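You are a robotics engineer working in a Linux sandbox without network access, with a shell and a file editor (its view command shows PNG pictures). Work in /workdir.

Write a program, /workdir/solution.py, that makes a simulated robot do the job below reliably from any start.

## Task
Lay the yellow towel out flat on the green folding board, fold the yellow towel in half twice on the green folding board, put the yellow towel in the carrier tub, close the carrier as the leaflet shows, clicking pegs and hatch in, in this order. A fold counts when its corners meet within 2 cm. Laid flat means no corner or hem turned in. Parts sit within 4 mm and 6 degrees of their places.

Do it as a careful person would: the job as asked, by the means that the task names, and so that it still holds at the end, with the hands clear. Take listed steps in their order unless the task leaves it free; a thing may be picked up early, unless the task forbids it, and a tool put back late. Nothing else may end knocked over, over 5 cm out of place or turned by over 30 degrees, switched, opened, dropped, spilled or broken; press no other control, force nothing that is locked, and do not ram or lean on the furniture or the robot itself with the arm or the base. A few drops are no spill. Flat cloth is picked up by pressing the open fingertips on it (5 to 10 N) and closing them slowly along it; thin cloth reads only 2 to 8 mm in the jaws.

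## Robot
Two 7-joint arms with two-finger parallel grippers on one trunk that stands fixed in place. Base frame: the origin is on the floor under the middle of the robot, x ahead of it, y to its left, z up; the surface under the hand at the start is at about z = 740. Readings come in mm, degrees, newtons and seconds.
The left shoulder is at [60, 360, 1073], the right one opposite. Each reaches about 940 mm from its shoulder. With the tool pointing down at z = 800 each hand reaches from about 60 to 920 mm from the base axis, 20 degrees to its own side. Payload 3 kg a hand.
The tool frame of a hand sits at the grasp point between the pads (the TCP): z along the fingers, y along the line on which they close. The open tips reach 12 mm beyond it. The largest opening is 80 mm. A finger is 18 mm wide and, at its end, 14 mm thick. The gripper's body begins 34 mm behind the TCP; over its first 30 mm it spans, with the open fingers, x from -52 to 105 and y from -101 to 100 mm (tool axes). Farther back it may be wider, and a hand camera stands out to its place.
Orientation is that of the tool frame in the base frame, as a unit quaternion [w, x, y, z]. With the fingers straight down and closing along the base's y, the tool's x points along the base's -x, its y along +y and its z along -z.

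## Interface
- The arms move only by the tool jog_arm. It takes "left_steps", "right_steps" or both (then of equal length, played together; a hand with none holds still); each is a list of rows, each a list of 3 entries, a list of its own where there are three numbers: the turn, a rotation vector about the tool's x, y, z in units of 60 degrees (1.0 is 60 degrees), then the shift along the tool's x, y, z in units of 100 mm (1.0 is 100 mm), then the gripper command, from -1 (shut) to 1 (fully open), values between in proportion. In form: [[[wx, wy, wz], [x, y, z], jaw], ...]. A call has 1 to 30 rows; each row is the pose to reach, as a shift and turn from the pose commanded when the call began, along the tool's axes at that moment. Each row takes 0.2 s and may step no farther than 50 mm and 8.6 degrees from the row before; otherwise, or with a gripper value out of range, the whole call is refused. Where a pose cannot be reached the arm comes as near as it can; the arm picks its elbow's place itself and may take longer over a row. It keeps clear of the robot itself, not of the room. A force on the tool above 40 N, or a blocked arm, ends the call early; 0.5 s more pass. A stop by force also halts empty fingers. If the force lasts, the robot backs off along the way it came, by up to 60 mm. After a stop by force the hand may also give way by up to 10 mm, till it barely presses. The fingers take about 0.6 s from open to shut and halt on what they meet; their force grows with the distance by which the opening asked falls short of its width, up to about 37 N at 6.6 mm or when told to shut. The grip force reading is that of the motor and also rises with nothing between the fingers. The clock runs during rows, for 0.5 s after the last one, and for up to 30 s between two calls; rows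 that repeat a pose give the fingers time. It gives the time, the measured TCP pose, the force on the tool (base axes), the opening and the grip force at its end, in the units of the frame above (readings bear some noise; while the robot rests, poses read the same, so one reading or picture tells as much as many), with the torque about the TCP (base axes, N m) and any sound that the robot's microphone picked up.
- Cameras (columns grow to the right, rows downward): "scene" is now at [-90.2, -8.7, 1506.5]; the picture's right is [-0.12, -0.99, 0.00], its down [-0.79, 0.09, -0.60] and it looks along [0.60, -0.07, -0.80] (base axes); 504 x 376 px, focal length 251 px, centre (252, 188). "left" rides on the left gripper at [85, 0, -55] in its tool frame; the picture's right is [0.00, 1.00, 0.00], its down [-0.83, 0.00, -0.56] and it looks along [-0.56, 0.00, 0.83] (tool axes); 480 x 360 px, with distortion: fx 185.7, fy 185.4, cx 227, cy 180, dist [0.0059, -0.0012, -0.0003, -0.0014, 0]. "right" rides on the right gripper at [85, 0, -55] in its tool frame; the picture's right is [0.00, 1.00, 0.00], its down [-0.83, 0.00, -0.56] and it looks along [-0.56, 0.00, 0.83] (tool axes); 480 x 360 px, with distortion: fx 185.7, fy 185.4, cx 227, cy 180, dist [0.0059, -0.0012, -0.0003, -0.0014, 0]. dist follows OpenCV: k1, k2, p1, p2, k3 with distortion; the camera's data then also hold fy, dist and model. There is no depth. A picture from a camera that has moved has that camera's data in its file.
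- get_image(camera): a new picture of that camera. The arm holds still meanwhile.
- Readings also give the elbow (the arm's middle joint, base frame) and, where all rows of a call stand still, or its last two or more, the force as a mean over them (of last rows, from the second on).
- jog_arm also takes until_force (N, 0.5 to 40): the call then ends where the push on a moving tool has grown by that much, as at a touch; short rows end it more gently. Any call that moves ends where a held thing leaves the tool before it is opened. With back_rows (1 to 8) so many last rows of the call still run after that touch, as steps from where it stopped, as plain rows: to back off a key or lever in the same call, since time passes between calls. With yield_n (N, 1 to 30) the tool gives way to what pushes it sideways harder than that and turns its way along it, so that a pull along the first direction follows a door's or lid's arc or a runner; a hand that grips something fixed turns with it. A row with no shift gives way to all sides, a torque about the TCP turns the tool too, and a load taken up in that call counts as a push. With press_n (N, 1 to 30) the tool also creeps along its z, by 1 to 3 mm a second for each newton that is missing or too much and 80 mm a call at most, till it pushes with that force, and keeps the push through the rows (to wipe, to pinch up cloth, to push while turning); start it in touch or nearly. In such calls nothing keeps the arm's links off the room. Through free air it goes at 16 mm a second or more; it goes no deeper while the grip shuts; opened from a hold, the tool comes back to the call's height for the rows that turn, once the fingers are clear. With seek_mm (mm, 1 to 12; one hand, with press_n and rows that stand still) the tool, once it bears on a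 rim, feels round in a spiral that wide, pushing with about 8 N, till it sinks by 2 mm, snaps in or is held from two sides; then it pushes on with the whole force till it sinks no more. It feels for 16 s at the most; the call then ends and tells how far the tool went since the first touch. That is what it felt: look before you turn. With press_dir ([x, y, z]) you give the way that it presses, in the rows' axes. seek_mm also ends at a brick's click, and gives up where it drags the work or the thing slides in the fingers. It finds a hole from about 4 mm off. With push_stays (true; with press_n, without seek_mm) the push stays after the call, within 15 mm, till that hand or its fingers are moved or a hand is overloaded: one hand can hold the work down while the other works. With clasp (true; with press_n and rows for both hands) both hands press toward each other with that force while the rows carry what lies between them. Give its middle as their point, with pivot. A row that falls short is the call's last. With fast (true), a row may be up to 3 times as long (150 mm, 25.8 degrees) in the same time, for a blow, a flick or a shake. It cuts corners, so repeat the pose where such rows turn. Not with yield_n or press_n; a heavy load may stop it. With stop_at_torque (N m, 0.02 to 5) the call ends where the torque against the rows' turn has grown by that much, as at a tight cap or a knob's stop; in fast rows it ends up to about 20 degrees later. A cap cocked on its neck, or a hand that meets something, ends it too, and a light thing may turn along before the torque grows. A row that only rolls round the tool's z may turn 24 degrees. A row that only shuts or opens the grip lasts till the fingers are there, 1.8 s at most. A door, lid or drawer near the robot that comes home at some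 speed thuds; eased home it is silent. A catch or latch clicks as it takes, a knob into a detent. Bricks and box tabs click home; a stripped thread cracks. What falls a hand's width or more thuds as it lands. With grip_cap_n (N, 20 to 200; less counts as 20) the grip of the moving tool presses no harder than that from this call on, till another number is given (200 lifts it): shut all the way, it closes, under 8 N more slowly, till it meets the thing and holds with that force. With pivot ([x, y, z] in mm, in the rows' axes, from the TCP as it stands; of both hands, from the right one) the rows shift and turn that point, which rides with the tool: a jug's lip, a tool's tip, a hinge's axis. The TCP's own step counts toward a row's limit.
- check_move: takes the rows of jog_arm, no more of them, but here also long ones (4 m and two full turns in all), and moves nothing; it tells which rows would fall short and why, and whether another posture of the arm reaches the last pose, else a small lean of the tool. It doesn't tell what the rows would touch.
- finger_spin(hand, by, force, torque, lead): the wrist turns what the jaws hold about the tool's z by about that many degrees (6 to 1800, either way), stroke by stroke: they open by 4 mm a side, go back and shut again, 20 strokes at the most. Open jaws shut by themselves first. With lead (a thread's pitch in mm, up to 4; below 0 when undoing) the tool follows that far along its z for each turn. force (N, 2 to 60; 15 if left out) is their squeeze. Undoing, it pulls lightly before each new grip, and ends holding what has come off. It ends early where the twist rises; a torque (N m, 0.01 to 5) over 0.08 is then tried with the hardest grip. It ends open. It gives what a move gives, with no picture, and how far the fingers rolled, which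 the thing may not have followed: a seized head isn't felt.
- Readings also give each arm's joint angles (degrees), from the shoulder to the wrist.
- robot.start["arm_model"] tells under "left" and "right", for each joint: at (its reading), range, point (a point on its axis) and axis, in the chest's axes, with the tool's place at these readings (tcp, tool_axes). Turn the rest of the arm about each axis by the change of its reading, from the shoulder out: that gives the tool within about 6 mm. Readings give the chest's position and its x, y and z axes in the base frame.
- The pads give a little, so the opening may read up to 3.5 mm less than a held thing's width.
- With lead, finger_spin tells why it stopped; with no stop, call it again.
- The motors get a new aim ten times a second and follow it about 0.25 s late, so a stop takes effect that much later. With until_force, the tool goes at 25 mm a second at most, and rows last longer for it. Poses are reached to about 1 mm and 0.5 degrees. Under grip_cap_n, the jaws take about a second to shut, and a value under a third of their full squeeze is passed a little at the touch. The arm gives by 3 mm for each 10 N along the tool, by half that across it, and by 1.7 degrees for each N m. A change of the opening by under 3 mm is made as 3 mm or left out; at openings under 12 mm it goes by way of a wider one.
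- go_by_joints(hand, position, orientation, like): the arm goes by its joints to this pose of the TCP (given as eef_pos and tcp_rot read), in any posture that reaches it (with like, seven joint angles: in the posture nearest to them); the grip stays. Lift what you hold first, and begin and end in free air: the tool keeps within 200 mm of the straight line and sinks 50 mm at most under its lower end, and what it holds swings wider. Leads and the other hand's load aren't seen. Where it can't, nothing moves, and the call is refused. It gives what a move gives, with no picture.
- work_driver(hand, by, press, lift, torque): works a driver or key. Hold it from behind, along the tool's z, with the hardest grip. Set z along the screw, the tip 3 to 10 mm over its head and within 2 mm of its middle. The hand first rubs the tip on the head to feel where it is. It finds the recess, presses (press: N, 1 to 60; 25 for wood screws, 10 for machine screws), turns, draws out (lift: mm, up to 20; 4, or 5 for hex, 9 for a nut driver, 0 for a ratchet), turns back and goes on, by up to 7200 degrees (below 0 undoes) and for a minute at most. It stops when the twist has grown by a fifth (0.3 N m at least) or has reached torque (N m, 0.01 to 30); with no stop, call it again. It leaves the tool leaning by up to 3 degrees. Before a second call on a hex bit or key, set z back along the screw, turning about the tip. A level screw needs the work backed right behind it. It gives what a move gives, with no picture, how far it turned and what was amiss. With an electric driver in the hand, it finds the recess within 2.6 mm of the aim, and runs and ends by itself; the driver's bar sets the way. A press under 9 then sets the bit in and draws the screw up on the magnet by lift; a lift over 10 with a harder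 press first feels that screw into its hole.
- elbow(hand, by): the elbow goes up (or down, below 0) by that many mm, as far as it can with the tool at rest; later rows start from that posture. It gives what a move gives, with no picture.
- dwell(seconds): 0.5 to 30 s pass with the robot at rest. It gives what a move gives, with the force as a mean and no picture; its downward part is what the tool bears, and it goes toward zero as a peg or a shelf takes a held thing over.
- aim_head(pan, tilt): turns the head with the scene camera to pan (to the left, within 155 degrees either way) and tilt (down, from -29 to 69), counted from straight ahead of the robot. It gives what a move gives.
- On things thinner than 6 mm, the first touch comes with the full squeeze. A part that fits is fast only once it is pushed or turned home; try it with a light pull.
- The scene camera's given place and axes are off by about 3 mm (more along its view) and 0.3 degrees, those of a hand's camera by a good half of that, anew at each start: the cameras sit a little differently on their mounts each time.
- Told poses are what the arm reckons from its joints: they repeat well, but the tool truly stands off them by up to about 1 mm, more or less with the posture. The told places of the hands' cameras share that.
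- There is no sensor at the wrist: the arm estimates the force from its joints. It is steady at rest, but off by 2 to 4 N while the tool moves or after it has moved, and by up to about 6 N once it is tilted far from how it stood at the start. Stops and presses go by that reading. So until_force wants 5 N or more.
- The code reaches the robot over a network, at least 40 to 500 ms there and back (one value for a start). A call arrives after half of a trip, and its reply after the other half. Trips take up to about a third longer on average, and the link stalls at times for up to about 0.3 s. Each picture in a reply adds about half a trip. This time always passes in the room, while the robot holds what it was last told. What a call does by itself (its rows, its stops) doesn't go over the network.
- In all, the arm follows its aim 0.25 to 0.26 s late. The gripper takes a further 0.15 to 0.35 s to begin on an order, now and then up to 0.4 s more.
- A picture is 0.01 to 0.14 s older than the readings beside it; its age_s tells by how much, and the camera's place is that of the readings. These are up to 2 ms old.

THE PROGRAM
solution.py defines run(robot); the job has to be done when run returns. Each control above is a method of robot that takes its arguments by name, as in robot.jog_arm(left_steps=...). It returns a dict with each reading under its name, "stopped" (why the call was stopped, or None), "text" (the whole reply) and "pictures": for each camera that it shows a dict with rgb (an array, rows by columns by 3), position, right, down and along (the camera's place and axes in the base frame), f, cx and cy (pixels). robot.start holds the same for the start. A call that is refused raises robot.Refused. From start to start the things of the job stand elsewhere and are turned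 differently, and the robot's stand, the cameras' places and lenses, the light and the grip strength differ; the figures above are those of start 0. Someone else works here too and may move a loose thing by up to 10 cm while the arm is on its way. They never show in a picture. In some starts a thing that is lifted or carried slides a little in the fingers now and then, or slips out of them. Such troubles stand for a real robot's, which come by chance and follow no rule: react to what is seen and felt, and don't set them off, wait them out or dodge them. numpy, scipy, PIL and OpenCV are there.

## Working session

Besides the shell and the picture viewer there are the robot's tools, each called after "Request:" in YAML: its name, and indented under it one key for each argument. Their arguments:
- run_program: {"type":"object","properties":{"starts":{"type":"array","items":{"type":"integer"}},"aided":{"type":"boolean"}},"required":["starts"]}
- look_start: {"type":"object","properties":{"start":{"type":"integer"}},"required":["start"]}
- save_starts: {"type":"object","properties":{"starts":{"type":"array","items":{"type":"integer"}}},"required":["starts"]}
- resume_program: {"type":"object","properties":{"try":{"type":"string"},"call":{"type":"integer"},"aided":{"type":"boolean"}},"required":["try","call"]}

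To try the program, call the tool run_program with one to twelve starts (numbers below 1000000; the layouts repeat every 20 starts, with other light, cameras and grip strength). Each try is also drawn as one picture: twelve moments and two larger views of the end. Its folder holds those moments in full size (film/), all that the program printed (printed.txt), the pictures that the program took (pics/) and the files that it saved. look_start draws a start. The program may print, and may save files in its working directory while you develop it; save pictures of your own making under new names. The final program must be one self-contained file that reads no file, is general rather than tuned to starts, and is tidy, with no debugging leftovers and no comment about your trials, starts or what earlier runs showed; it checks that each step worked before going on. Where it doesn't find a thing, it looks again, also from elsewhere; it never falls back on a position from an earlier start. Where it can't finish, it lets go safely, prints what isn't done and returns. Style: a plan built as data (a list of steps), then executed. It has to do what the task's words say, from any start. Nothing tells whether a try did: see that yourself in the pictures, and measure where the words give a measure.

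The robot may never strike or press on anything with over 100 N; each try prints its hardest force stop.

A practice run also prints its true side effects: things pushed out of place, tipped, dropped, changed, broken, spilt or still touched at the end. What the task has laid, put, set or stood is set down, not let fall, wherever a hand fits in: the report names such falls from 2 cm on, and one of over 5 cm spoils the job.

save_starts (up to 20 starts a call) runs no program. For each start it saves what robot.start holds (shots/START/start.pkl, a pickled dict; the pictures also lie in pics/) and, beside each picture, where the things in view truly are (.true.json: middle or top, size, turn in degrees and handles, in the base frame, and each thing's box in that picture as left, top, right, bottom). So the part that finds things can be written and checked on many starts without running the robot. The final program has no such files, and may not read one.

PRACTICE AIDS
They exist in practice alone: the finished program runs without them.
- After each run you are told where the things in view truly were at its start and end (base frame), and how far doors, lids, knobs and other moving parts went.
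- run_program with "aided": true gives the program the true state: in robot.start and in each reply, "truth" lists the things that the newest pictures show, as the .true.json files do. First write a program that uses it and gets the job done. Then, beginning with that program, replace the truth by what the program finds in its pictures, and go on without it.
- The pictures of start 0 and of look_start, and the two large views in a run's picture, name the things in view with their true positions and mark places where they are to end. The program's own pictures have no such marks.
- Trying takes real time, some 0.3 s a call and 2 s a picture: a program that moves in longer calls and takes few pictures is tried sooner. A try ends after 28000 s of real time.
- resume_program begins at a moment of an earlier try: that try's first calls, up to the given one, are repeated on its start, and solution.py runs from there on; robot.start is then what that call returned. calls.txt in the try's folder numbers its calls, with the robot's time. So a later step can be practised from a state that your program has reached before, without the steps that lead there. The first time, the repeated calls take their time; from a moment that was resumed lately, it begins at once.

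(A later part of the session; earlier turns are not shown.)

```bash
cd /workdir; cat dev/p2_camera.py dev/p3_arm.py
```

```text
# ---------------------------------------------------------------- pictures

class Picture:
    """One picture with its camera, white-balanced, and with the hand's own parts masked."""

    def __init__(self, raw, white=None, hand=None, opening=OPEN):
        self.position = np.array(raw['position'], float)
        self.axes = unit([raw['right'], raw['down'], raw['along']])
        self.lens = np.array([[raw['f'], 0, raw['cx']], [0, raw.get('fy', raw['f']), raw['cy']], [0, 0, 1]], float)
        self.distortion = np.array(raw.get('dist', np.zeros(5)), float)
        self.hand, self.opening = hand, opening
        self.rgb = np.asarray(raw['rgb'], np.float32) + 4
        self.seen = np.ones(self.rgb.shape[:2], bool)
        self.white = self.table_tint() if white is None else white
        self.rgb /= self.white.astype(np.float32)
        self.light = self.rgb.mean(2)
        soft = np.log(cv2.GaussianBlur(self.rgb, (0, 0), 0.7))
        self.chroma = np.dstack([soft[..., 0] - soft[..., 1], soft[..., 2] - soft[..., 1]])

    def project(self, points):
        local = (np.asarray(points, float) - self.position) @ self.axes.T
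        x, y = np.moveaxis(np.clip(local[..., :2] / np.maximum(local[..., 2:], 1), -3, 3), -1, 0)
        k1, k2, p1, p2, _ = self.distortion
        square = x * x + y * y
        radial = 1 + square * (k1 + square * k2)
        bent = np.stack([x * radial + 2 * p1 * x * y + p2 * (square + 2 * x * x),
                         y * radial + 2 * p2 * x * y + p1 * (square + 2 * y * y)], -1)
        return bent * np.diag(self.lens)[:2] + self.lens[:2, 2]

    def rays(self, pixels):
        flat = cv2.undistortPoints(np.asarray(pixels, float).reshape(-1, 1, 2), self.lens, self.distortion)[:, 0]
        return flat @ self.axes[:2] + self.axes[2]

    def on_level(self, pixels, z):
        rays = self.rays(pixels)
        return self.position + rays * (z - self.position[2]) / np.minimum(rays[:, 2:], -1e-3)

    def sample(self, layer, points):
        """A layer's values at a two-dimensional array of points; NaN where they are not seen."""
        pixels = self.project(points).astype(np.float32)
        return cv2.remap(np.where(self.seen, layer, np.nan).astype(np.float32), pixels[..., 0], pixels[..., 1],
                         cv2.INTER_LINEAR, borderValue=np.nan)

    def table_tint(self):
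        """The colour cast, from the grey table."""
        spots = lattice(np.arange(300, 860, 8), np.arange(-560, 560, 8), [TABLE])[None]
        colours = np.stack([self.sample(self.rgb[..., band], spots)[0] for band in range(3)], 1)
        colours = colours[(colours.min(1) > 50) & (colours.max(1) < 256)]
        tints, tint = np.log(colours / colours[:, 1:2]), np.zeros(3)
        for radius in (0.45, 0.25, 0.12, 0.07):
            near = tints[np.linalg.norm(tints - tint, axis=1) < radius]
            tint = np.median(near, 0) if len(near) else tint
        return np.exp(tint)

    def colour(self, name):
        """How fully each pixel has one of the things' colours: 0 for grey and other hues, about 1 for it."""
        sample = np.array(COLOURS[name])
        along = self.chroma @ sample / (sample @ sample)
        across = np.abs(self.chroma @ [-sample[1], sample[0]]) / (sample @ sample)
        return np.where(across < 0.1 + 0.28 * along, along, 0).clip(0, None)

    def mix(self, *weights):
        return self.rgb @ np.array(weights, np.float32)

    def cover_up(self, points, grow):
        """The pixels within the outline of some points."""
        mask = np.zeros(self.seen.shape, np.uint8)
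        cv2.fillConvexPoly(mask, cv2.convexHull(self.project(points).round().astype(np.int32)), 1)
        return cv2.dilate(mask, np.ones((2 * grow + 1,) * 2, np.uint8)) > 0

    def mask_hand(self):
        half = self.opening / 2
        parts = [lattice([-20, 20], [-102, 102], [-34, -50])]
        for side in (-1, 1):
            parts.append(lattice([-9, 9], side * (half + np.array([0, 14])), [-6, TIP]))
            parts.append(np.vstack([lattice([-10, 10], side * (half + np.array([6, 15])), [-3]),
                                    lattice([-12, 12], side * (half + np.array([8, 27])), [-24, -34])]))
        for part in parts:
            self.seen &= ~self.cover_up(carry(self.hand, part), 3)

    def place_by_pads(self):
        """Where in the tool frame the camera sits, by the two black finger pads; None if they are unclear."""
        system, target = np.zeros((3, 3)), np.zeros(3)
        for side in (-1, 1):
            pad = np.array(PAD_MIDDLE) * [1, side, 1] + [0, side * self.opening / 2, 0]
            u, v = self.project(carry(self.hand, pad)).round().astype(int)
            patch = self.light[v - 36:v + 37, u - 30:u + 31]
            black = np.median(patch[30:43, 24:37])
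            _, labels = cv2.connectedComponents((patch < black + 22).astype(np.uint8))
            blob = cv2.morphologyEx((labels == labels[36, 30]).astype(np.uint8), cv2.MORPH_CLOSE, np.ones((7, 7)))
            rim = cv2.dilate(blob, np.ones((7, 7))) > cv2.dilate(blob, np.ones((5, 5)))
            if not 900 < blob.sum() < 1500 or np.percentile(patch[rim], 10) < black + 32:
                return None
            around = cv2.blur(patch * rim, (13, 13)) / np.maximum(cv2.blur(rim.astype(np.float32), (13, 13)), 1e-3)
            weight = np.clip((around - patch) / np.maximum(around - black, 1), 0, 1) * cv2.dilate(blob, np.ones((5, 5)))
            moments = cv2.moments(np.maximum(weight, cv2.erode(blob, np.ones((5, 5)))).astype(np.float32))
            middle = [u - 30 + moments['m10'] / moments['m00'], v - 36 + moments['m01'] / moments['m00']]
            ray = unit(self.rays(middle)[0] @ self.hand[:3, :3])
            system += np.eye(3) - np.outer(ray, ray)
            target += pad - ray * (ray @ pad)
        return np.linalg.solve(system, target)

    def blobs(self, mask, z, least, most):
        """Patches of a mask laid on a level, within a range of areas: middle, heading, area; largest first."""
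        count, labels = cv2.connectedComponents((mask & self.seen).astype(np.uint8))
        found = []
        for label in 1 + np.flatnonzero(np.bincount(labels.ravel(), minlength=count)[1:] >= 4):
            points = self.on_level(np.argwhere(labels == label)[:, ::-1], z)
            sizes = np.abs((points - self.position) @ self.axes[2]) ** 3 / self.lens[0, 0] ** 2 / (self.position[2] - z)
            middle = np.average(points, 0, sizes)
            if least < sizes.sum() < most and 230 < middle[0] < 1150 and abs(middle[1]) < 750:
                axis = np.linalg.eigh(np.cov(points[:, :2].T, aweights=sizes))[1][:, 1]
                found.append((middle, heading(axis), sizes.sum()))
        return sorted(found, key=lambda blob: -blob[2])


def rectangle(half_x, half_y, z, pitch, middle=(0, 0), corner=0.0, outward=1):
    """Points along a rectangle's sides, each with its normal: rows of x, y, z, nx, ny, nz."""
    rows = []
    for normal, depth, half in ((X, half_x, half_y), (-X, half_x, half_y), (Y, half_y, half_x), (-Y, half_y, half_x)):
        count = max(int(2 * (half - corner) / pitch), 1)
        for along in ((np.arange(count) + 0.5) / count * 2 - 1) * max(half - corner, 0):
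            rows.append([*(normal * depth + np.cross(Z, normal) * along + [*middle, z]), *(outward * normal)])
    return np.array(rows)


def circle(x, radius, z, count, outward=1):
    normals = np.array([toward(angle) for angle in np.arange(count) * 360 / count])
    return np.hstack([normals * radius + [x, 0, z], outward * normals])


def fit_edges(picture, layer, edges, pose, reaches, free=(0, 1, 5), skyline=False):
    """Move a pose till the model's edges lie where the layer falls most steeply along their normals.

    free picks from the shifts along and the turns about the base's axes; skyline leaves out edges whose
    wall faces the camera. Gives the pose and the share of the edges in view that agree with it.
    """
    agree = 0.0
    for reach in reaches:
        points, normals = carry(pose, edges[:, :3]), edges[:, 3:] @ pose[:3, :3].T
        sight = points - picture.position
        pixel = np.median(sight @ picture.axes[2]) / picture.lens[0, 0]
        steps = np.arange(-reach - pixel, reach + 1.2 * pixel, pixel / 3)
        profiles = picture.sample(layer, points[:, None] + steps[None, :, None] * normals[:, None])
        used = np.isfinite(profiles).all(1)
        if skyline:
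            used &= (unit(sight) * normals).sum(1) > -0.05
        if used.sum() < max(8, len(edges) / 10):
            return pose, 0.0
        points, normals, sight = points[used], normals[used], sight[used]
        fall = profiles[used, :-4] - profiles[used, 4:]
        strength = fall.max(1)
        near = np.abs(np.arange(fall.shape[1]) - fall.argmax(1)[:, None]) <= 6
        peak = np.clip(fall - strength[:, None] / 2, 0, None) * near + 1e-9
        offsets = peak @ steps[2:-2] / peak.sum(1)
        weights = np.clip(strength / max(np.percentile(strength, 70), 1e-6), 0.02, 1)
        lean = normals - np.outer((normals * sight).sum(1) / (sight @ pose[:3, 2]), pose[:3, 2])
        effect = np.hstack([lean, np.cross(points - pose[:3, 3], lean) / 100])[:, list(free)]
        change, miss = np.zeros(len(free)), offsets
        for width in np.geomspace(reach, 0.6 * pixel, 6):
            trust = weights / (1 + (miss / width) ** 2) ** 2
            change = np.linalg.solve(effect.T * trust @ effect + 0.02 * np.eye(len(free)), effect.T * trust @ offsets)
            miss = offsets - effect @ change
        twist = np.zeros(6)
        twist[list(free)] = change
        pose = frame(pose[:3, 3] + twist[:3], Rotation.from_rotvec(twist[3:] / 100).as_matrix() @ pose[:3, :3])
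        agree = float(np.mean((np.abs(miss) < pixel) & (weights > 0.25)))
    return pose, agree


def fit_shape(picture, mask, profile, place, guesses, steps):
    """Fit a turned body, given as (z, radius) along its axis, to a soft mask.

    place makes its pose from some numbers, which are tried from each guess. Gives the pose and the overlap.
    """
    ring = np.array([toward(angle) for angle in range(0, 360, 18)])
    rings = np.array([ring * radius + z * Z for z, radius in profile])
    pixels = np.vstack([picture.project(carry(place(guess), rings)).reshape(-1, 2) for guess in guesses])
    slack = 4 + 0.15 * np.ptp(pixels, axis=0).max()
    low = np.clip(pixels.min(0) - slack, 0, None).astype(int)
    high = np.minimum(pixels.max(0) + slack, mask.shape[::-1]).astype(int)
    if (high - low).min() < 6:
        return place(guesses[0]), 0.0
    window = np.s_[low[1]:high[1], low[0]:high[0]]
    seen = picture.seen[window]
    observed = (mask[window] * seen).astype(np.float32)
    zoom = int(np.clip(200 / (high - low).max(), 2, 6))

    def draw(numbers):
        outline = ((picture.project(carry(place(numbers), rings)) - low + 0.5) * zoom - 0.5) * 16
        canvas = np.zeros(np.array(seen.shape) * zoom, np.uint8)
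        for pair in zip(outline, outline[1:]):
            cv2.fillConvexPoly(canvas, cv2.convexHull(np.vstack(pair).astype(np.int32)), 255, shift=4)
        return cv2.resize(canvas, seen.shape[::-1], interpolation=cv2.INTER_AREA).astype(np.float32) / 255

    def misfit(numbers):
        return float((np.abs(draw(numbers) - observed) ** 2)[seen].sum())

    def descend(numbers, scale, rounds):
        simplex = np.vstack([numbers, numbers + np.diag(steps) * scale])
        result = minimize(misfit, numbers, method='Nelder-Mead', options={'initial_simplex': simplex, 'maxfev': rounds})
        return result.fun, result.x

    starts = sorted((np.array(guess, float) for guess in guesses), key=misfit)[:4]
    _, best = min((descend(start, 1, 45) for start in starts), key=lambda result: result[0])
    _, best = descend(best, 0.3, 90)
    drawn = draw(best)
    if (drawn * seen).sum() < 0.3 * drawn.sum():
        return place(best), 0.0
    return place(best), float(np.minimum(drawn, observed)[seen].sum() / max(np.maximum(drawn, observed)[seen].sum(), 1))


# ---------------------------------------------------------------- arms and obstacles

class Arm:
    """Kinematics of one arm, for many postures at once."""

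    def __init__(self, model, chest):
        self.zero = np.array(model['at'], float)
        self.low, self.high = np.array(model['range'], float).T
        self.low[3] = max(self.low[3], STRAIGHT_ELBOW)
        self.points = carry(chest, model['point'])
        self.axes = unit(model['axis']) @ chest[:3, :3].T
        axes = Rotation.from_matrix(np.array(model['tool_axes'], float).T).as_matrix()
        self.tool = chest @ frame(model['tcp'], axes)

    def forward(self, angles):
        """Tool poses, and a point and the axis of each joint."""
        moved = np.tile(np.eye(4), (len(angles), 1, 1))
        points, axes = [], []
        for point, axis, angle in zip(self.points, self.axes, np.radians(angles - self.zero).T):
            points.append(moved[:, :3, :3] @ point + moved[:, :3, 3])
            axes.append(moved[:, :3, :3] @ axis)
            skew = np.cross(np.eye(3), axis)
            joint = np.tile(np.eye(4), (len(angles), 1, 1))
            joint[:, :3, :3] += (np.sin(angle)[:, None, None] * skew
                                 + (1 - np.cos(angle))[:, None, None] * (skew @ skew))
            joint[:, :3, 3] = point - joint[:, :3, :3] @ point
            moved = moved @ joint
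        return moved @ self.tool, np.stack(points, 1), np.stack(axes, 1)

    def strain(self, angles):
        """How awkward postures are, and the slope of that."""
        under = np.clip(1 - (angles - self.low) / JOINT_ROOM, 0, None)
        over = np.clip(1 - (self.high - angles) / JOINT_ROOM, 0, None)
        twist = np.array([0, 0, 0.4, 0, 0.2, 0, 0]) / 90 ** 2
        cost = (2 * under ** 2 + 2 * over ** 2 + twist * angles ** 2).sum(1)
        return cost, 4 * (over - under) / JOINT_ROOM + 2 * twist * angles

    def refine(self, poses, angles, rounds=12, free_roll=False):
        """Postures near the given ones that reach the poses, and their strain."""
        low, high = self.low + 1, self.high - 1
        if free_roll:
            low[6], high[6] = -np.inf, np.inf
        for count in range(rounds):
            reached, points, axes = self.forward(angles)
            swing = Rotation.from_matrix(poses[:, :3, :3] @ reached[:, :3, :3].transpose(0, 2, 1))
            error = np.hstack([(poses[:, :3, 3] - reached[:, :3, 3]) / 200, swing.as_rotvec()])
            levers = np.cross(axes, reached[:, None, :3, 3] - points) / 200
            jacobian = np.concatenate([levers, axes], 2).transpose(0, 2, 1)
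            ease = np.zeros_like(angles)
            if not free_roll and count < rounds - 3:
                ease = np.clip(-2.0 * self.strain(angles)[1], -0.15, 0.15)
            rest = error[..., None] - jacobian @ ease[..., None]
            gram = jacobian @ jacobian.transpose(0, 2, 1) + 0.004 * np.eye(6)
            step = ease + (jacobian.transpose(0, 2, 1) @ np.linalg.solve(gram, rest))[..., 0]
            step /= np.maximum(1, np.abs(step).max(1, keepdims=True) / 0.6)
            angles = np.clip(angles + np.degrees(step), low, high)
        return angles, np.where(np.linalg.norm(error, axis=1) < 0.004, self.strain(angles)[0], np.inf)

    def solve(self, poses):
        """The easiest posture for each pose, and its strain (infinite out of reach)."""
        poses = np.asarray(poses)
        out = poses[:, :3, 3] - self.points[0]
        facing = np.degrees(np.arctan2(out[:, 1], out[:, 0])) * np.sign(self.axes[0, 2])
        seeds = np.concatenate([np.array(seed, float) + np.outer(facing, np.eye(7)[0]) for seed in POSTURES])
        targets = np.concatenate([poses] * len(POSTURES))
        angles, _ = self.refine(targets, seeds, 8, free_roll=True)
        middle = (self.low[6] + self.high[6]) / 2
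        angles[:, 6] = middle + wrap(angles[:, 6] - middle)
        angles, strain = self.refine(targets, angles, 20)
        best = strain.reshape(len(POSTURES), -1).argmin(0) * len(poses) + np.arange(len(poses))
        return angles[best], strain[best]

    def links(self, angles):
        """Tool poses, and balls (x, y, z, radius) that hold the forearm and the wrist."""
        poses, points, _ = self.forward(angles)
        shares = np.linspace(0, 1, 6)[None, :, None]
        centres = points[:, 3, None] * (1 - shares) + points[:, 4, None] * shares
        return poses, np.concatenate([centres, np.full((len(angles), 6, 1), 68.0)], 2)


def hand_balls(opening, margin=0.0):
    """The hand as balls (x, y, z, radius) in the tool frame; the fingertips get no margin."""
    half = opening / 2
    tips = [lattice([-8, 8], side * (half + np.array([1, 13])), [0, 11], [1]) for side in (-1, 1)]
    parts = [lattice([-11, 11], side * (half + np.array([out - 10, out])), [z], [1])
             for side in (-1, 1) for out, z in ((21, -12), (29, -24))]
    parts += [lattice([-14, 14], np.linspace(-92, 92, 15), [-40], [6]),
              lattice([-14, 14], np.linspace(-96, 96, 9), [-56], [8]),
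              lattice([-22, 22], np.linspace(-90, 90, 7), [-80, -100], [11]),
              lattice([-49, -31], [-12, 12], [-48, -63, -78], [4]),
              lattice([0], [0], [-125, -160, -200], [50]),
              lattice([0], [0], [-240], [55])]
    parts += [lattice([x], [-11, 11], [z], [3]) for x, z in ((93, -50), (76, -62), (108, -68), (92, -80), (52, -82))]
    return np.vstack([np.vstack(tips), np.vstack(parts) + [0, 0, 0, margin]])


def box(pose, low, high):
    """An obstacle from two corners in a thing's frame: the way into its axes, and its half sizes."""
    low, high = np.array(low, float), np.array(high, float)
    return np.linalg.inv(pose @ frame((low + high) / 2)), (high - low) / 2


def clearance(balls, boxes):
    """Least distance from each set of balls to the boxes."""
    least = np.full(len(balls), np.inf)
    for inward, half in boxes:
        beyond = np.abs(carry(inward, balls[..., :3])) - half
        distance = np.linalg.norm(np.maximum(beyond, 0), axis=-1) + np.minimum(beyond.max(-1), 0)
        least = np.minimum(least, (distance - balls[..., 3]).min(-1))
    return least


def posed(balls, poses):
    """Balls of the tool frame in the base frame, for each tool pose."""
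    poses = np.asarray(poses)
    centres = balls[:, :3] @ poses[:, :3, :3].transpose(0, 2, 1) + poses[:, None, :3, 3]
    return np.concatenate([centres, np.broadcast_to(balls[:, 3:], centres.shape[:2] + (1,))], 2)
```

```bash
cd /workdir; cat dev/p4_robot.py dev/devtail.py dev/vt.py dev/ds.py
```

```text
# ---------------------------------------------------------------- moving

class Hands:
    """The two arms, moved in absolute poses and kept clear of the known things."""

    def __init__(self, robot):
        self.robot = robot
        self.reading = robot.start
        chest = frame(self.reading['chest position'], np.array(self.reading['chest axes'], float).T)
        self.arms = {hand: Arm(self.reading['arm_model'][hand], chest) for hand in HANDS}
        self.grip = {hand: OPEN for hand in HANDS}
        self.load = {hand: np.empty((0, 4)) for hand in HANDS}
        self.things = {}

    def pose(self, hand):
        w, x, y, z = self.reading[hand + '_tcp_rot']
        return frame(self.reading[hand + '_eef_pos'], Rotation.from_quat([x, y, z, w]).as_matrix())

    def angles(self, hand):
        return np.array(self.reading[hand + '_joint angles'], float)

    def opening(self, hand):
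        return self.reading[hand + '_opening']

    def force(self, hand):
        return np.array(self.reading[hand + '_contact_force'], float)

    def obstacles(self, without=()):
        boxes = [box(frame([0, 0, TABLE]), (230, -1500, -100), (1500, 1500, 0))]
        for name, pose in self.things.items():
            if name not in without:
                boxes += [box(pose, *corners) for corners in SHAPES[name.split()[0]]]
        return boxes

    def room(self, hand, angles, opening, without=(), load=None, margin=0.0):
        """Least distance of arm, hand and load from the obstacles, for each posture."""
        poses, links = self.arms[hand].links(angles)
        balls = np.vstack([hand_balls(opening, margin), self.load[hand] if load is None else load])
        return clearance(np.concatenate([posed(balls, poses), links], 1), self.obstacles(without))

    def follow(self, paths, **options):
        """Play rows of (pose, opening) for one or both hands; tells why it stopped, if it did."""
        count = len(next(iter(paths.values())))
        origins = {hand: self.pose(hand) for hand in paths}
        for first in range(0, count, 30):
            steps = {}
            for hand, path in paths.items():
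                rows = path[first:first + 30]
                local = np.linalg.inv(origins[hand]) @ np.array([pose for pose, _ in rows])
                turns = np.degrees(Rotation.from_matrix(local[:, :3, :3]).as_rotvec()) / 60
                steps[hand + '_steps'] = [[spin.tolist(), (pose[:3, 3] / 100).tolist(), 2 * float(opening) / OPEN - 1]
                                          for spin, pose, (_, opening) in zip(turns, local, rows)]
                origins[hand], self.grip[hand] = rows[-1]
            self.reading = self.robot.jog_arm(**steps, **options)
            if self.reading['stopped']:
                return self.reading['stopped']
        return None

    def through(self, ways, step=40.0, opening=None, hold=0, **options):
        """Go along straight lines through lists of poses, the hands keeping pace."""
        here = {hand: self.pose(hand) for hand in ways}
        paths = {hand: [] for hand in ways}
        for goals in zip(*ways.values()):
            legs = list(zip(ways, goals))
            count = int(max(max(np.linalg.norm(goal[:3, 3] - here[hand][:3, 3]) / step,
                                angle_between(here[hand], goal) / 8) for hand, goal in legs)) + 1
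            for hand, goal in legs:
                grip = self.grip[hand] if opening is None else opening
                paths[hand] += [(blend(here[hand], goal, (row + 1) / count), grip) for row in range(count)]
                here[hand] = goal
        return self.follow({hand: path + path[-1:] * hold for hand, path in paths.items()}, **options)

    def move(self, hand, *poses, **options):
        """Go through the poses; being stopped on the way is trouble."""
        stopped = self.through({hand: poses}, **options)
        if stopped:
            raise Trouble(f'the {hand} hand was {stopped}')

    def jaws(self, hands, *openings, **options):
        return self.follow({hand: [(self.pose(hand), opening) for opening in openings] for hand in hands}, **options)

    def swing(self, hand, pose, angles):
        """Go by the joints to a pose in a given posture."""
        x, y, z, w = Rotation.from_matrix(pose[:3, :3]).as_quat()
        self.reading = self.robot.go_by_joints(hand=hand, position=pose[:3, 3].tolist(),
                                               orientation=[w, x, y, z], like=angles.tolist())
        if self.reading['stopped']:
            raise Trouble(f"the {hand} hand was {self.reading['stopped']}")

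    def route(self, hand, goal, angles):
        """Where to leave and where to arrive so that the swing between them is clear, or None."""
        arm, options = self.arms[hand], []
        ends = []
        for pose, posture in ((self.pose(hand), self.angles(hand)), (goal, angles)):
            lifts = np.arange(0, max(1100 - pose[2, 3], 1), 35.0)
            poses = np.array([shifted(pose, lift * Z) for lift in lifts])
            postures, strain = arm.refine(poses, np.tile(posture, (len(lifts), 1)), 6)
            postures[0], strain[0] = posture, 0
            room = self.room(hand, postures, self.grip[hand])
            fine = np.logical_and.accumulate(np.isfinite(strain) & (room >= min(room[0], 5) - 2))
            price = lifts + 4 * np.clip(CRUISE - poses[:, 2, 3], 0, None)
            ends.append(list(zip(price[fine], poses[fine], postures[fine])))
        for (up, leave, first), (down, arrive, last) in itertools.product(*ends):
            options.append((up + down, leave, first, arrive, last))
        for _, leave, first, arrive, last in sorted(options, key=lambda option: option[0]):
            path = np.linspace(first, last, 24)
            room = self.room(hand, path, self.grip[hand])
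            need = np.minimum(30, np.minimum(room[0] + 6 * np.arange(24), room[-1] + 6 * np.arange(24)[::-1]) - 2)
            if (room >= np.maximum(need, 4)).all():
                return leave, arrive, last
        return None

    def rest_pose(self, hand):
        return frame([400, 620 * SIDE[hand], 1080], tool(0))

    def park(self, hand):
        if np.linalg.norm(self.pose(hand)[:3, 3] - self.rest_pose(hand)[:3, 3]) > 20:
            self.travel(hand, self.rest_pose(hand), alone=False)

    def travel(self, hand, goal, angles=None, alone=True, detour=True):
        """Go through free air to a pose: up, across by the joints, and down."""
        if alone:
            self.park(OTHER[hand])
        if angles is None:
            (angles,), (strain,) = self.arms[hand].solve([goal])
            if not np.isfinite(strain):
                raise Trouble(f'the {hand} hand cannot reach {goal[:3, 3].round()}')
        route = self.route(hand, goal, angles)
        if route:
            leave, arrive, last = route
            if leave[2, 3] > self.pose(hand)[2, 3] + 1:
                self.move(hand, leave)
            try:
                self.swing(hand, arrive, last)
                if arrive[2, 3] > goal[2, 3] + 1:
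                    self.move(hand, goal, step=30)
                return
            except self.robot.Refused:
                pass
        if not detour:
            raise Trouble(f'the {hand} hand finds no way to {goal[:3, 3].round()}')
        self.travel(hand, frame([520, 300 * SIDE[hand], 1060], tool(0)), alone=False, detour=False)
        self.travel(hand, goal, angles, alone=False, detour=False)

    def viewpoint(self, target, distance, hands=HANDS, yaw=0.0, slant=0.0, without=()):
        """The hand, pose and posture that best show the target from that far, near that yaw and slant."""
        choices = lattice(yaw + np.arange(-180, 180, 30), sorted({slant, 0, 17, CAMERA_LEAN, 50}))
        poses, eyes = [], []
        for facing, lean in choices:
            rotation = tool(facing, lean - CAMERA_LEAN)
            eyes.append(target - distance * tool(facing, lean)[:, 2])
            poses.append(frame(eyes[-1] - rotation @ CAMERA_AT, rotation))
        sight = target + np.linspace(0.25, 1, 12)[None, :, None] * (np.array(eyes) - target)[:, None]
        hidden = clearance(np.dstack([sight, np.full(sight.shape[:2], 15.0)]), self.obstacles(without)[1:]) < 0
        price = np.abs(choices[:, 0] - yaw) / 150 + np.abs(choices[:, 1] - slant) / 30 + 5 * hidden
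        best = []
        for hand in hands:
            angles, strain = self.arms[hand].solve(poses)
            cost = price + strain + np.where(self.room(hand, angles, OPEN) < 20, np.inf, 0)
            cost += span(self.pose(hand)[:3, 3], target) / 1500
            best.append((cost.min(), hand, poses[cost.argmin()], angles[cost.argmin()]))
        cost, hand, pose, angles = min(best, key=lambda choice: choice[0])
        if not np.isfinite(cost):
            raise Trouble(f'no hand can look at {np.round(target)}')
        return hand, pose, angles




# ================================================================ development only
import pickle, time, traceback, builtins
def log(*a):
    with open('log.txt', 'a') as f:
        f.write(' '.join(np.array2string(x, precision=1, suppress_small=True, max_line_width=300, separator=',').replace(' ', '') if isinstance(x, np.ndarray) else f'{x:.1f}' if isinstance(x, float) else str(x) for x in a) + '\n')
class Spy:
    def __init__(s, robot):
        s.r, s.start, s.Refused, s.n, s.last, s.truth = robot, robot.start, robot.Refused, 0, robot.start, robot.start.get('truth')
    def __getattr__(s, name):
        def call(**kw):
            s.n += 1
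            try:
                r = getattr(s.r, name)(**kw)
            except s.Refused as e:
                log(f'#{s.n}', name, 'REFUSED', str(e)[:200]); raise
            if name == 'get_image':
                if 'truth' in r: s.truth = r['truth']
                p = dict(r['pictures'][kw['camera']]); p['rgb'] = cv2.imencode('.png', p['rgb'])[1]
                pickle.dump(dict(cam=kw['camera'], pic=p, truth=r.get('truth'), reading={k: v for k, v in s.last.items() if k not in ('pictures', 'truth', 'text')}), open(f'shot{s.n:03d}.pkl', 'wb'))
                log(f'#{s.n} picture', kw['camera'])
            elif 'time' in r:
                s.last = r
                hs = [kw['hand']] if 'hand' in kw else [h for h in HANDS if h + '_steps' in kw]
                extra = {k: v for k, v in kw.items() if k not in ('left_steps', 'right_steps', 'hand', 'position', 'orientation', 'like')}
                for h in hs:
                    log(f'#{s.n} t{r["time"]:.0f}', name[:3], h[0], np.array(r[h + '_eef_pos']), 'F', np.array(r[h + '_contact_force']).round().astype(int), 'op', r[h + '_opening'], 'g', round(r[h + '_gripper_force']), 'J', np.round(r[h + '_joint angles']).astype(int), ('like %s' % np.round(kw['like']).astype(int).tolist()) if 'like' in kw and np.abs(np.array(kw['like']) - r[h + '_joint angles']).max() > 8 else '', extra or '')
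                for l in r['text'].split('\n'):
                    if not l.startswith(('left_', 'right_', 'chest', 'head', 'time', 'left joints', 'right joints', 'truth', 'stops so far')): log('    |', l[:260])
            return r
        return call
    def true(s, name):
        t = [x for x in s.truth or [] if x['name'] == name]
        t = [x for x in t if 'centre' in x] or [dict(x, centre=x['top']) for x in t]
        return t or [x for x in s.start.get('truth') or [] if x['name'] == name and 'centre' in x]
import json, cv2, numpy as np
def load(path):
    d=json.load(open(path[:-4]+'.json'))
    d={k:(np.array(v,float) if isinstance(v,list) else v) for k,v in d.items()}
    d['rgb']=cv2.imread(path)[...,::-1].copy()
    return d
def KD(p):
    return np.array([[p['f'],0,p['cx']],[0,p.get('fy',p['f']),p['cy']],[0,0,1.]]), np.array(p.get('dist',np.zeros(5)),float)
def proj(p,X):
    X=np.asarray(X,float); d=X-p['position']
    z=d@p['along']; x=d@p['right']/z; y=d@p['down']/z
    K,(k1,k2,p1,p2,k3)=KD(p); r2=x*x+y*y; g=1+r2*(k1+r2*(k2+r2*k3))
    xd=x*g+2*p1*x*y+p2*(r2+2*x*x); yd=y*g+p1*(r2+2*y*y)+2*p2*x*y
    return np.stack([K[0,0]*xd+K[0,2],K[1,1]*yd+K[1,2]],-1)
def ray(p,uv):
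    K,D=KD(p); n=cv2.undistortPoints(np.asarray(uv,float).reshape(-1,1,2),K,D).reshape(-1,2)
    return (n[:,:1]*p['right']+n[:,1:]*p['down']+p['along']).reshape(np.shape(uv)[:-1]+(3,))
def onz(p,uv,z):
    r=ray(p,uv); return p['position']+r*((z-p['position'][2])/r[...,2:])
def plane(p,o,a,b,ra,rb,res):
    """picture of the plane o + u a + v b; columns u in ra, rows v in rb"""
    u=np.arange(ra[0],ra[1],res); v=np.arange(rb[0],rb[1],res)
    X=np.array(o,float)+u[None,:,None]*np.array(a,float)+v[:,None,None]*np.array(b,float)
    m=proj(p,X).astype(np.float32)
    return cv2.remap(p['rgb'],m[...,0],m[...,1],cv2.INTER_CUBIC)
def top(p,c,z,w,h,res,grid=10):
    im=plane(p,[c[0],c[1],z],[0,-1,0],[-1,0,0],(-w,w),(-h,h),res).copy()
    return gridded(im,w,h,res,grid)
def gridded(im,w,h,res,grid):
    if grid:
        ov=im.copy()
        for k in range(-int(w//grid),int(w//grid)+1):
            x=int(round((k*grid+w)/res)); cv2.line(ov,(x,0),(x,9999),(255,0,0) if k==0 else (255,255,0) if k%5==0 else (0,255,255),1)
        for k in range(-int(h//grid),int(h//grid)+1):
            y=int(round((k*grid+h)/res)); cv2.line(ov,(0,y),(9999,y),(255,0,0) if k==0 else (255,255,0) if k%5==0 else (0,255,255),1)
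        im=cv2.addWeighted(im,0.7,ov,0.3,0)
    return im
def save(name,ims,cols=None):
    if not isinstance(ims,list): ims=[ims]
    cols=cols or len(ims)
    H=max(i.shape[0] for i in ims); W=max(i.shape[1] for i in ims); rows=(len(ims)+cols-1)//cols
    M=np.zeros((rows*H,cols*W,3),np.uint8)
    for k,i in enumerate(ims):
        if i.ndim==2: i=np.dstack([i]*3)
        M[k//cols*H:k//cols*H+i.shape[0],k%cols*W:k%cols*W+i.shape[1]]=i
    cv2.imwrite('/workdir/v/'+name+'.png',M[...,::-1])
def tri(obs):
    A=np.zeros((3,3));b=np.zeros(3)
    for p,uv in obs:
        r=ray(p,np.array(uv,float)); r/=np.linalg.norm(r); M=np.eye(3)-np.outer(r,r); A+=M; b+=M@p['position']
    return np.linalg.solve(A,b)
import glob, pickle, cv2, numpy as np
KINDS='scene survL survR leaflet towel tub peg1 peg2 bottle hatch cover1 cover2'.split()
def shot(f):
    d=pickle.load(open(f,'rb')); d['pic']['rgb']=cv2.imdecode(d['pic']['rgb'],1); return d
def dataset():
    for r in sorted(glob.glob('/workdir/runs/01[23]_start*')):
        yield int(r.split('start')[1]), dict(zip(KINDS,[shot(f) for f in sorted(glob.glob(r+'/shot*.pkl'))]))
def truth(D,name):
    out=[]
    for d in D.values():
        for x in d['truth'] or []:
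            if x['name']==name and 'centre' in x and all(np.hypot(*np.subtract(x['centre'],y['centre'])[:2])>5 for y in out): out.append(x)
    return out
def hand_pose(d):
    import k
    h=d['cam']; r=d['reading']; w,x,y,z=r[h+'_tcp_rot']
    return k.frame(r[h+'_eef_pos'],k.Rotation.from_quat([x,y,z,w]).as_matrix()), r[h+'_opening']
```

```bash
cd /workdir; cat dev/base0.py | sed -n 1,260p
```

```text
import time
import numpy as np
import cv2
from scipy.spatial.transform import Rotation as Rot

def print(*a):
    with open('log.txt', 'a') as f: f.write(' '.join(str(x) for x in a) + '\n')

def unit(v):
    v = np.asarray(v, float)
    return v / np.linalg.norm(v)

def rot(axis, deg):
    return Rot.from_rotvec(unit(axis) * np.radians(deg)).as_matrix()

DOWN = np.diag([-1.0, 1.0, -1.0])
CAM_AT = np.array([85.0, 0, -55])
L, R_ = 'left', 'right'

def tool(yaw=0, pitch=0, roll=0):
    """pitch>0: fingers lean so that they point ahead (along yaw)."""
    return rot([0, 0, 1], yaw) @ rot([0, 1, 0], -pitch) @ rot([1, 0, 0], roll) @ DOWN

class Bot:
    def __init__(s, robot):
        s.r = robot
        s.last = robot.start
        s.grip = {h: (robot.start[h + '_opening'] if robot.start[h + '_gripper_force'] < 15 else 0) for h in ('left', 'right')}
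        s.truth = robot.start.get('truth')
    def pose(s, h):
        q = s.last[h + '_tcp_rot']
        return np.array(s.last[h + '_eef_pos'], float), Rot.from_quat([q[1], q[2], q[3], q[0]]).as_matrix()
    def report(s, hs, t, tg={}):
        for h in hs:
            p1, R1 = s.pose(h)
            print(h[0], p1.round(1), 'err', (p1 - tg[h]).round(1) if h in tg else '', 'F', s.last[h + '_contact_force'], 'op', s.last[h+'_opening'], 'g', s.last[h+'_gripper_force'], 'stop', s.last['stopped'], 'J', np.round(s.last[h + '_joint angles']).astype(int).tolist(), 't %.1f r %.1f' % (s.last['time'], time.time() - t))
        for l in s.last['text'].split('\n'):
            if not l.startswith(('left_', 'right_', 'chest', 'head', 'time', 'left joints', 'right joints', 'truth')): print('    |', l[:300])
    def rows(s, paths, **kw):
        """paths: hand -> list of (p, R, g), absolute."""
        n = len(next(iter(paths.values())))
        for k in range(0, n, 30):
            a = {}
            for h, path in paths.items():
                p0, R0 = s.pose(h) if k == 0 else path[k - 1][:2]
                a[h + '_steps'] = [[(np.degrees(Rot.from_matrix(R0.T @ R).as_rotvec()) / 60).tolist(), (R0.T @ (np.array(p) - p0) / 100).tolist(), g / 40 - 1] for p, R, g in path[k:k + 30]]
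                s.grip[h] = path[k:k + 30][-1][2]
            t = time.time()
            s.last = s.r.jog_arm(**a, **kw)
            s.report(paths, t, {h: np.array(paths[h][k:k + 30][-1][0]) for h in paths})
            if s.last['stopped']: break
        return s.last
    def via(s, ways, step=40, hold=0, **kw):
        """ways: hand -> list of waypoints (p, R, g); None keeps."""
        cur = {h: s.pose(h) + (s.grip[h],) for h in ways}
        paths = {h: [] for h in ways}
        for i in range(len(next(iter(ways.values())))):
            nx = {}
            n = 1
            for h in ways:
                w = list(ways[h][i]) + [None] * 2
                nx[h] = tuple(cur[h][j] if w[j] is None else (np.array(w[j], float) if j < 2 else w[j]) for j in range(3))
                n = max(n, np.linalg.norm(nx[h][0] - cur[h][0]) / step, np.degrees(Rot.from_matrix(cur[h][1].T @ nx[h][1]).magnitude()) / 8)
            n = int(np.ceil(n))
            for h in ways:
                rv = Rot.from_matrix(cur[h][1].T @ nx[h][1]).as_rotvec()
                paths[h] += [(cur[h][0] + (nx[h][0] - cur[h][0]) * k / n, cur[h][1] @ Rot.from_rotvec(rv * k / n).as_matrix(), nx[h][2]) for k in range(1, n + 1)]
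            cur = nx
        for h in ways: paths[h] += [paths[h][-1]] * hold
        return s.rows(paths, **kw)
    def move(s, h, p=None, R=None, g=None, **kw):
        return s.via({h: [(p, R, g)]}, **kw)
    def jaws(s, hs, gs, **kw):
        return s.rows({h: [s.pose(h) + (g,) for g in gs] for h in hs}, **kw)
    def pic(s, cam):
        r = s.r.get_image(camera=cam)
        if 'truth' in r: s.truth = r['truth']
        return r['pictures'][cam]
    def thing(s, name):
        t = s.truth['things'] if isinstance(s.truth, dict) else s.truth
        return [x for x in t if x['name'] == name and 'centre' in x]
    def towel(s, tag=''):
        t = s.thing('yellow towel')[0]
        print('TOWEL', tag, t['own_corners'], 'top', t['top_z'], 'open', t['lies_open'], {k: v for k, v in t.items() if k not in ('own_corners', 'top_z', 'lies_open', 'corners', 'box', 'name')})
        return np.array(t['own_corners'])
    def look(s, h, target, dist, yaw=0, pitch=-34):
        R = tool(yaw, pitch)
        along = R @ np.array([-0.562, 0, 0.827])
        s.move(h, np.array(target) - along * dist - R @ CAM_AT, R)
        return s.pic(h)
    def press(s, h, n, g=None):
        return s.jaws([h], [s.grip[h] if g is None else g] * 6, press_n=n)
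    def pinch(s, h, xy, R, W, n=7, z=756 + 8, pics=True):
        s.move(h, [xy[0], xy[1], z + 50], R, W)
        s.move(h, [xy[0], xy[1], z + 14], R, W, step=20)
        s.press(h, n)
        for k in range(4):
            o = s.last[h + '_opening']
            r = s.jaws([h], list(np.arange(o - 3.5, 0, -3.5)) + [0] * 4, press_n=n)
            if not r['stopped']: break
        if pics: s.pic(h)
def yaw_of(v):
    return np.degrees(np.arctan2(v[1], v[0]))

def flatten(b):
    C = b.towel()
    fr, fl, fc, nr = C
    ex = unit(fr - nr); ey = np.cross([0, 0, 1], ex)
    mid = (fr + nr) / 2 + ey * 12 - ex * 25
    Rr = tool(yaw_of(ex) - 90)
    b.via({L: [([fc[0] + 20, fc[1] + 200, 950], tool(0), 40)], R_: [([mid[0], mid[1], 830], Rr, 80)]})
    b.move(R_, [mid[0], mid[1], 775], step=20)
    b.press(R_, 6)
    b.move(R_, b.pose(R_)[0] - ey * 52, step=6, press_n=6)
    b.move(R_, b.pose(R_)[0] + [0, 0, 60], step=20)
    b.move(R_, [450, -350, 950], tool(0))
    goal = fl - ex * 258
    u = unit((goal - fc) * [1, 1, 0])
    b.pinch(L, fc + u * 10, tool(yaw_of(u) - 90), 30, n=6, pics=False)
    p, _ = b.pose(L)
    D = np.linalg.norm((goal - fc)[:2]) - 20
    b.via({L: [(p + [0, 0, 25],), (p + u * D * 0.5 + [0, 0, 55],), (p + u * D + [0, 0, 10],)]}, step=15)
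    b.move(L, g=40, hold=3)
    b.move(L, b.pose(L)[0] + u * 10 + [0, 0, 60], step=20)
    b.pic('scene')
    return b.towel('flat')
def both_pinch(b, P, Rs, W, n=6, z=759):
    b.via({h: [([P[h][0], P[h][1], z + 50], Rs[h], W), ([P[h][0], P[h][1], z + 15], Rs[h], W)] for h in P}, step=30)
    b.jaws(list(P), [W] * 6, press_n=n)
    for k in range(4):
        o = max(b.last[h + '_opening'] for h in P)
        r = b.jaws(list(P), list(np.arange(o - 3.5, 0, -3.5)) + [0] * 4, press_n=n)
        if not r['stopped']: break
def arc(p, q, H, lift=8, n=14):
    p, q = np.array(p, float), np.array(q, float)
    return [p + (q - p) * (1 - np.cos(t)) / 2 + [0, 0, H * np.sin(t) + lift * t / np.pi] for t in np.linspace(0, np.pi, n + 1)[1:]]
def lay_path(top, d, H, z_end, R0, tilt, drag=35, n=14):
    """from hanging at `top` (ends just clear), lay along d."""
    ax = np.cross([0, 0, 1], d)
    out = [(top + d * drag * k / 4 + [0, 0, -22 * k / 4], R0, 0) for k in range(1, 5)]
    s = out[-1][0]; h = s[2] - z_end
    for t in np.linspace(0, 1, n + 1)[1:]:
        out.append((s + d * H * (0.5 * t + 0.5 * np.sin(t * np.pi / 2)) + [0, 0, -h * t], rot(ax, tilt * t) @ R0, 0))
    return out
def fold1(b, squeeze=0):
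    fr, fl, nl, nr = flatten(b)
    ex = unit((fr + fl - nr - nl) * [1, 1, 0]); ey = unit((fl + nl - fr - nr) * [1, 1, 0]); ex = np.cross(ey, [0, 0, 1]); y0 = yaw_of(ex)
    P = {L: (nl + fl) / 2 - ey * 28, R_: (nr + fr) / 2 + ey * 28}
    Rs = {L: tool(y0 + 90), R_: tool(y0 - 90)}
    both_pinch(b, P, Rs, 44, 7)
    top = {h: np.array([*(P[h] - ex * 80 + ey * 8)[:2], 756 + 12 + 135]) for h in P}
    b.via({h: [(b.pose(h)[0] + [0, 0, 135],), (top[h],)] for h in P}, step=20)
    b.pic('scene'); b.towel('hung')
    b.rows({h: lay_path(top[h], ex, 110, 756 + 12 + 10, Rs[h], 0) for h in P})
    if squeeze:
        b.via({h: [(b.pose(h)[0] + ey * squeeze * (1 if h == R_ else -1),)] for h in P}, step=8)
    b.jaws([L, R_], [12, 24, 36, 36, 36])
    b.via({h: [(b.pose(h)[0] - b.pose(h)[1][:, 2] * 60,)] for h in P}, step=15)
    b.via({L: [([450, 400, 950], tool(0))], R_: [([450, -200, 950], tool(0))]})
    b.look(R_, (fr + nl) / 2, 240)
    fr, fl, nl, nr = C = b.towel('fold1')
    print('GAP', np.linalg.norm((fl - nl)[:2]).round(1), np.linalg.norm((fr - nr)[:2]).round(1))
    return C
def gap4(b, tag):
    C = b.towel(tag)
    print('GAP', round(max(np.linalg.norm((x - y)[:2]) for x in C for y in C), 1))
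    return C
```

```bash
cd /workdir; cat dev/e7.py dev/e9.py dev/t3.py dev/d1.py; nproc; free -g
```

```text
def close_rows(b, h, path, n):
    """rows that shut the jaws; goes on after a false stop"""
    for k in range(5):
        r = b.rows({h: path}, press_n=n)
        if not r['stopped']: return
        o = b.last[h + '_opening']
        rest = [x for x in path if x[2] < o - 1] or path[-3:]
        dz = b.pose(h)[0][2] - rest[0][0][2]
        path = [(p + [0, 0, dz], R, g) for p, R, g in rest]
def run(robot):
    b = Bot(robot)
    fr, fl, nl, nr = b.towel()
    a = (fr + nr) / 2; c = (fl + nl) / 2
    ey = unit((c - a) * [1, 1, 0]); ex = np.cross(ey, [0, 0, 1]); y0 = yaw_of(ex)
    h = R_
    W = 60
    edge = a + ex * 55
    def pose(w, inner):
        # inner finger's inner edge rests on the stack at `inner`, outer finger's heel on the board
        r = min(13, np.degrees(np.arcsin(7.8 / (w + 14))))
        R = rot(ex, r) @ tool(y0)
        return inner - R @ [0, w / 2, 12], R
    inner = np.array([*(edge + ey * (W - 9))[:2], 763.8])
    p, R = pose(W, inner)
    b.via({h: [(p + [0, 0, 50], R, W), (p + [0, 0, 3], R, W)]}, step=30)
    b.press(h, 7)
    b.pic(h)
    inner[2] += b.pose(h)[0][2] - p[2]
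    close_rows(b, h, [pose(w, inner) + (w,) for w in np.arange(W - 3.5, 20, -3.5)] + [pose(20, inner) + (w,) for w in (16, 12, 8, 4, 0, 0, 0)], 7)
    b.pic(h); b.towel('pinched')
    p = b.pose(h)[0]; q = c + ex * 55 - ey * 50; q[2] = p[2]
    A = arc(p, q, 115, 20, 24)
    b.move(h, A[1], tool(y0), step=10)
    b.rows({h: [(x, tool(y0), 0) for x in A[2:12]]})
    b.pic(h); b.towel('half2')
    b.rows({h: [(x, rot(ex, -20 * (k + 1) / 12) @ tool(y0), 0) for k, x in enumerate(A[12:])]})
    b.pic(h); b.towel('over2')
    b.jaws([h], [20, 35, 45, 45, 45])
    b.pic(h); b.towel('open')
    b.move(h, b.pose(h)[0] - b.pose(h)[1][:, 2] * 70, step=15)
    b.look(h, c + ex * 20 - ey * 80, 200)
    gap4(b, 'fold2')
def close_rows(b, h, path, n):
    for k in range(5):
        r = b.rows({h: path}, press_n=n)
        if not r['stopped']: return
        o = b.last[h + '_opening']
        rest = [x for x in path if x[2] < o - 1] or path[-3:]
        dz = b.pose(h)[0][2] - rest[0][0][2]
        path = [(p + [0, 0, dz], R, g) for p, R, g in rest]
def end_grasp(b, h, edge, inward, R0, thick, W, most):
    ax = np.cross(inward, [0, 0, 1]); s = np.sign(R0[:, 1] @ inward)
    def pose(w, inner):
        R = rot(ax, min(most, np.degrees(np.arcsin(thick / (w + 14))))) @ R0
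        return inner - R @ [0, s * w / 2, 12], R
    inner = np.array([*(edge + inward * (W - 9))[:2], 756 + thick])
    p, R = pose(W, inner)
    b.via({h: [(p + [0, 0, 70], R, W), (p + [0, 0, 6], R, W)]}, step=30)
    b.press(h, 7)
    b.pic(h)
    inner[2] += b.pose(h)[0][2] - p[2]
    close_rows(b, h, [pose(w, inner) + (w,) for w in np.arange(W - 3.5, 24, -3.5)] + [pose(24, inner) + (w,) for w in (20, 16, 12, 8, 4, 0, 0, 0)], 7)
    b.pic(h)
def run(robot):
    b = Bot(robot)
    C = gap4(b, 'start')
    tub = np.array(b.thing('carrier tub')[0]['centre'])
    b.via({R_: [([450, -300, 950], tool(0))], L: [([450, 350, 950], tool(-90))]})
    h = L
    ex, ey = np.eye(3)[:2]
    edge = C.mean(0) - ey * 75 - ex * 4
    end_grasp(b, h, edge, ex, tool(-90), 14.5, 62, 20); b.towel('pinched')
    p = b.pose(h)[0]
    b.via({h: [(p + [10, 0, 30], tool(-90)), (p + [50, 0, 90],), (p + [70, 0, 150],)]}, step=15)
    b.pic(h); b.pic('scene'); gap4(b, 'hung')
    b.look(R_, p + [70, 0, 60], 260, yaw=90, pitch=20)
    b.move(R_, [450, -300, 950], tool(0))
    top = np.array([tub[0] + 10, tub[1] + 55, p[2] + 150])
    b.move(h, top, tool(0), step=25)
    b.pic(h); gap4(b, 'over')
    top[2] = 744 + 12 + 90
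    b.move(h, top, step=15)
    b.rows({h: [(top + [0, -78 * (0.5 * t + 0.5 * np.sin(t * np.pi / 2)), -(top[2] - 784) * t], tool(0), 0) for t in np.linspace(0, 1, 11)[1:]]})
    b.pic(h); gap4(b, 'laid')
    b.jaws([h], [25, 35, 45, 50, 50])
    b.pic(h)
    b.via({h: [(b.pose(h)[0] + [0, -15, 30],), (b.pose(h)[0] + [0, -15, 100],)]}, step=15)
    b.look(h, tub, 220)
    gap4(b, 'in tub')
from ds import *; from k import *; from vt import save
np.set_printoptions(precision=2,suppress=True,linewidth=200)
M=[];ims=[]
for n,D in dataset():
    for h in HANDS:
        o=[]
        for k,d in D.items():
            if d['cam']!=h: continue
            p=Picture(d['pic'],None,*hand_pose(d)); c=p.place_by_pads()
            if c is not None: o.append(c-CAMERA_AT)
            if n in(21,132) and k=='survL': p.mask_hand(); ims.append((d['pic']['rgb']*np.where(p.seen,1,.6)[...,None]).astype(np.uint8)[::-1,::-1][:160])
        o=np.array(o); 
        if len(o): M.append(np.median(o,0)); print(n,h[0],len(o),'/',sum(d['cam']==h for d in D.values()),np.median(o,0),o.std(0),'told',carry(np.linalg.inv(p.hand),p.position)-CAMERA_AT)
        else: print(n,h,'none')
print(np.mean(M,0),np.std(M,0))
for f in ('016_right','020_right'):
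    import vt
    r=vt.load('/workdir/runs/009_start15/pics/'+f+'.png'); R=np.column_stack([r['along']*-0.562+r['down']*-0.827,r['right'],r['along']*0.827+r['down']*-0.562])
    p=Picture(r,None,frame(r['position']-R@CAMERA_AT,R),0 if '16' in f else 20); p.mask_hand(); ims.append((r['rgb']*np.where(p.seen,1,.6)[...,None]).astype(np.uint8)[::-1,::-1][:160])
save('a',[cv2.resize(i,None,fx=1.4,fy=1.4) for i in ims],2)
def run(robot):
    robot = Spy(robot)
    H = Hands(robot)
    for h in HANDS: H.park(h)
    robot.get_image(camera='scene')
    T = {n: robot.true(n) for n in ('carrier tub', 'carrier cover', 'green folding board', 'leaflet', 'cover peg', 'feeding hatch', 'drinking bottle', 'yellow towel')}
    for k, n in (('tub', 'carrier tub'), ('cover', 'carrier cover'), ('board', 'green folding board')):
        t = T[n][0]; H.things[k] = level(*t['centre'][:2], TABLE, t['yaw'] + 90)
    T['leaflet'] = T['leaflet'] or [dict(name='leaflet', centre=[T['carrier tub'][0]['centre'][0] + 355, T['green folding board'][0]['centre'][1], 0], yaw=-90)]
    t = T['leaflet'][0]
    H.things['leaflet'] = level(*t['centre'][:2], TABLE, t['yaw'] + 90) @ frame([-96, 0, 0], turn(Y, 27))
    for h in HANDS:
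        R = tool(0, 20 - CAMERA_LEAN)
        H.travel(h, frame(np.array([480, 230 * SIDE[h], 1120]) - R @ CAMERA_AT, R), alone=False)
        robot.get_image(camera=h)
    def look(t, z, d, **kw):
        h, pose, q = H.viewpoint(at_height(t['centre'], z), d, **kw)
        H.travel(h, pose, q); log('LOOK', t['name']); robot.get_image(camera=h)
    look(T['leaflet'][0], 850, 330, slant=50, without=['leaflet'])
    look(T['yellow towel'][0], 760, 290, hands=[LEFT])
    look(T['carrier tub'][0], 802, 220, hands=[LEFT], without=['tub'], yaw=90)
    for t in T['cover peg']: look(t, 750, 170, slant=17)
    look(T['drinking bottle'][0], 757, 190, slant=17)
    look(T['feeding hatch'][0], 776, 170, slant=17)
    look(T['carrier cover'][0], 810, 220, hands=[RIGHT], without=['cover'])
    look(T['carrier cover'][0], 810, 220, hands=[RIGHT], without=['cover'], yaw=180)
2
               total        used        free      shared  buff/cache   available
Mem:               3           0           3           0           0           3
Swap:              0           0           0
```

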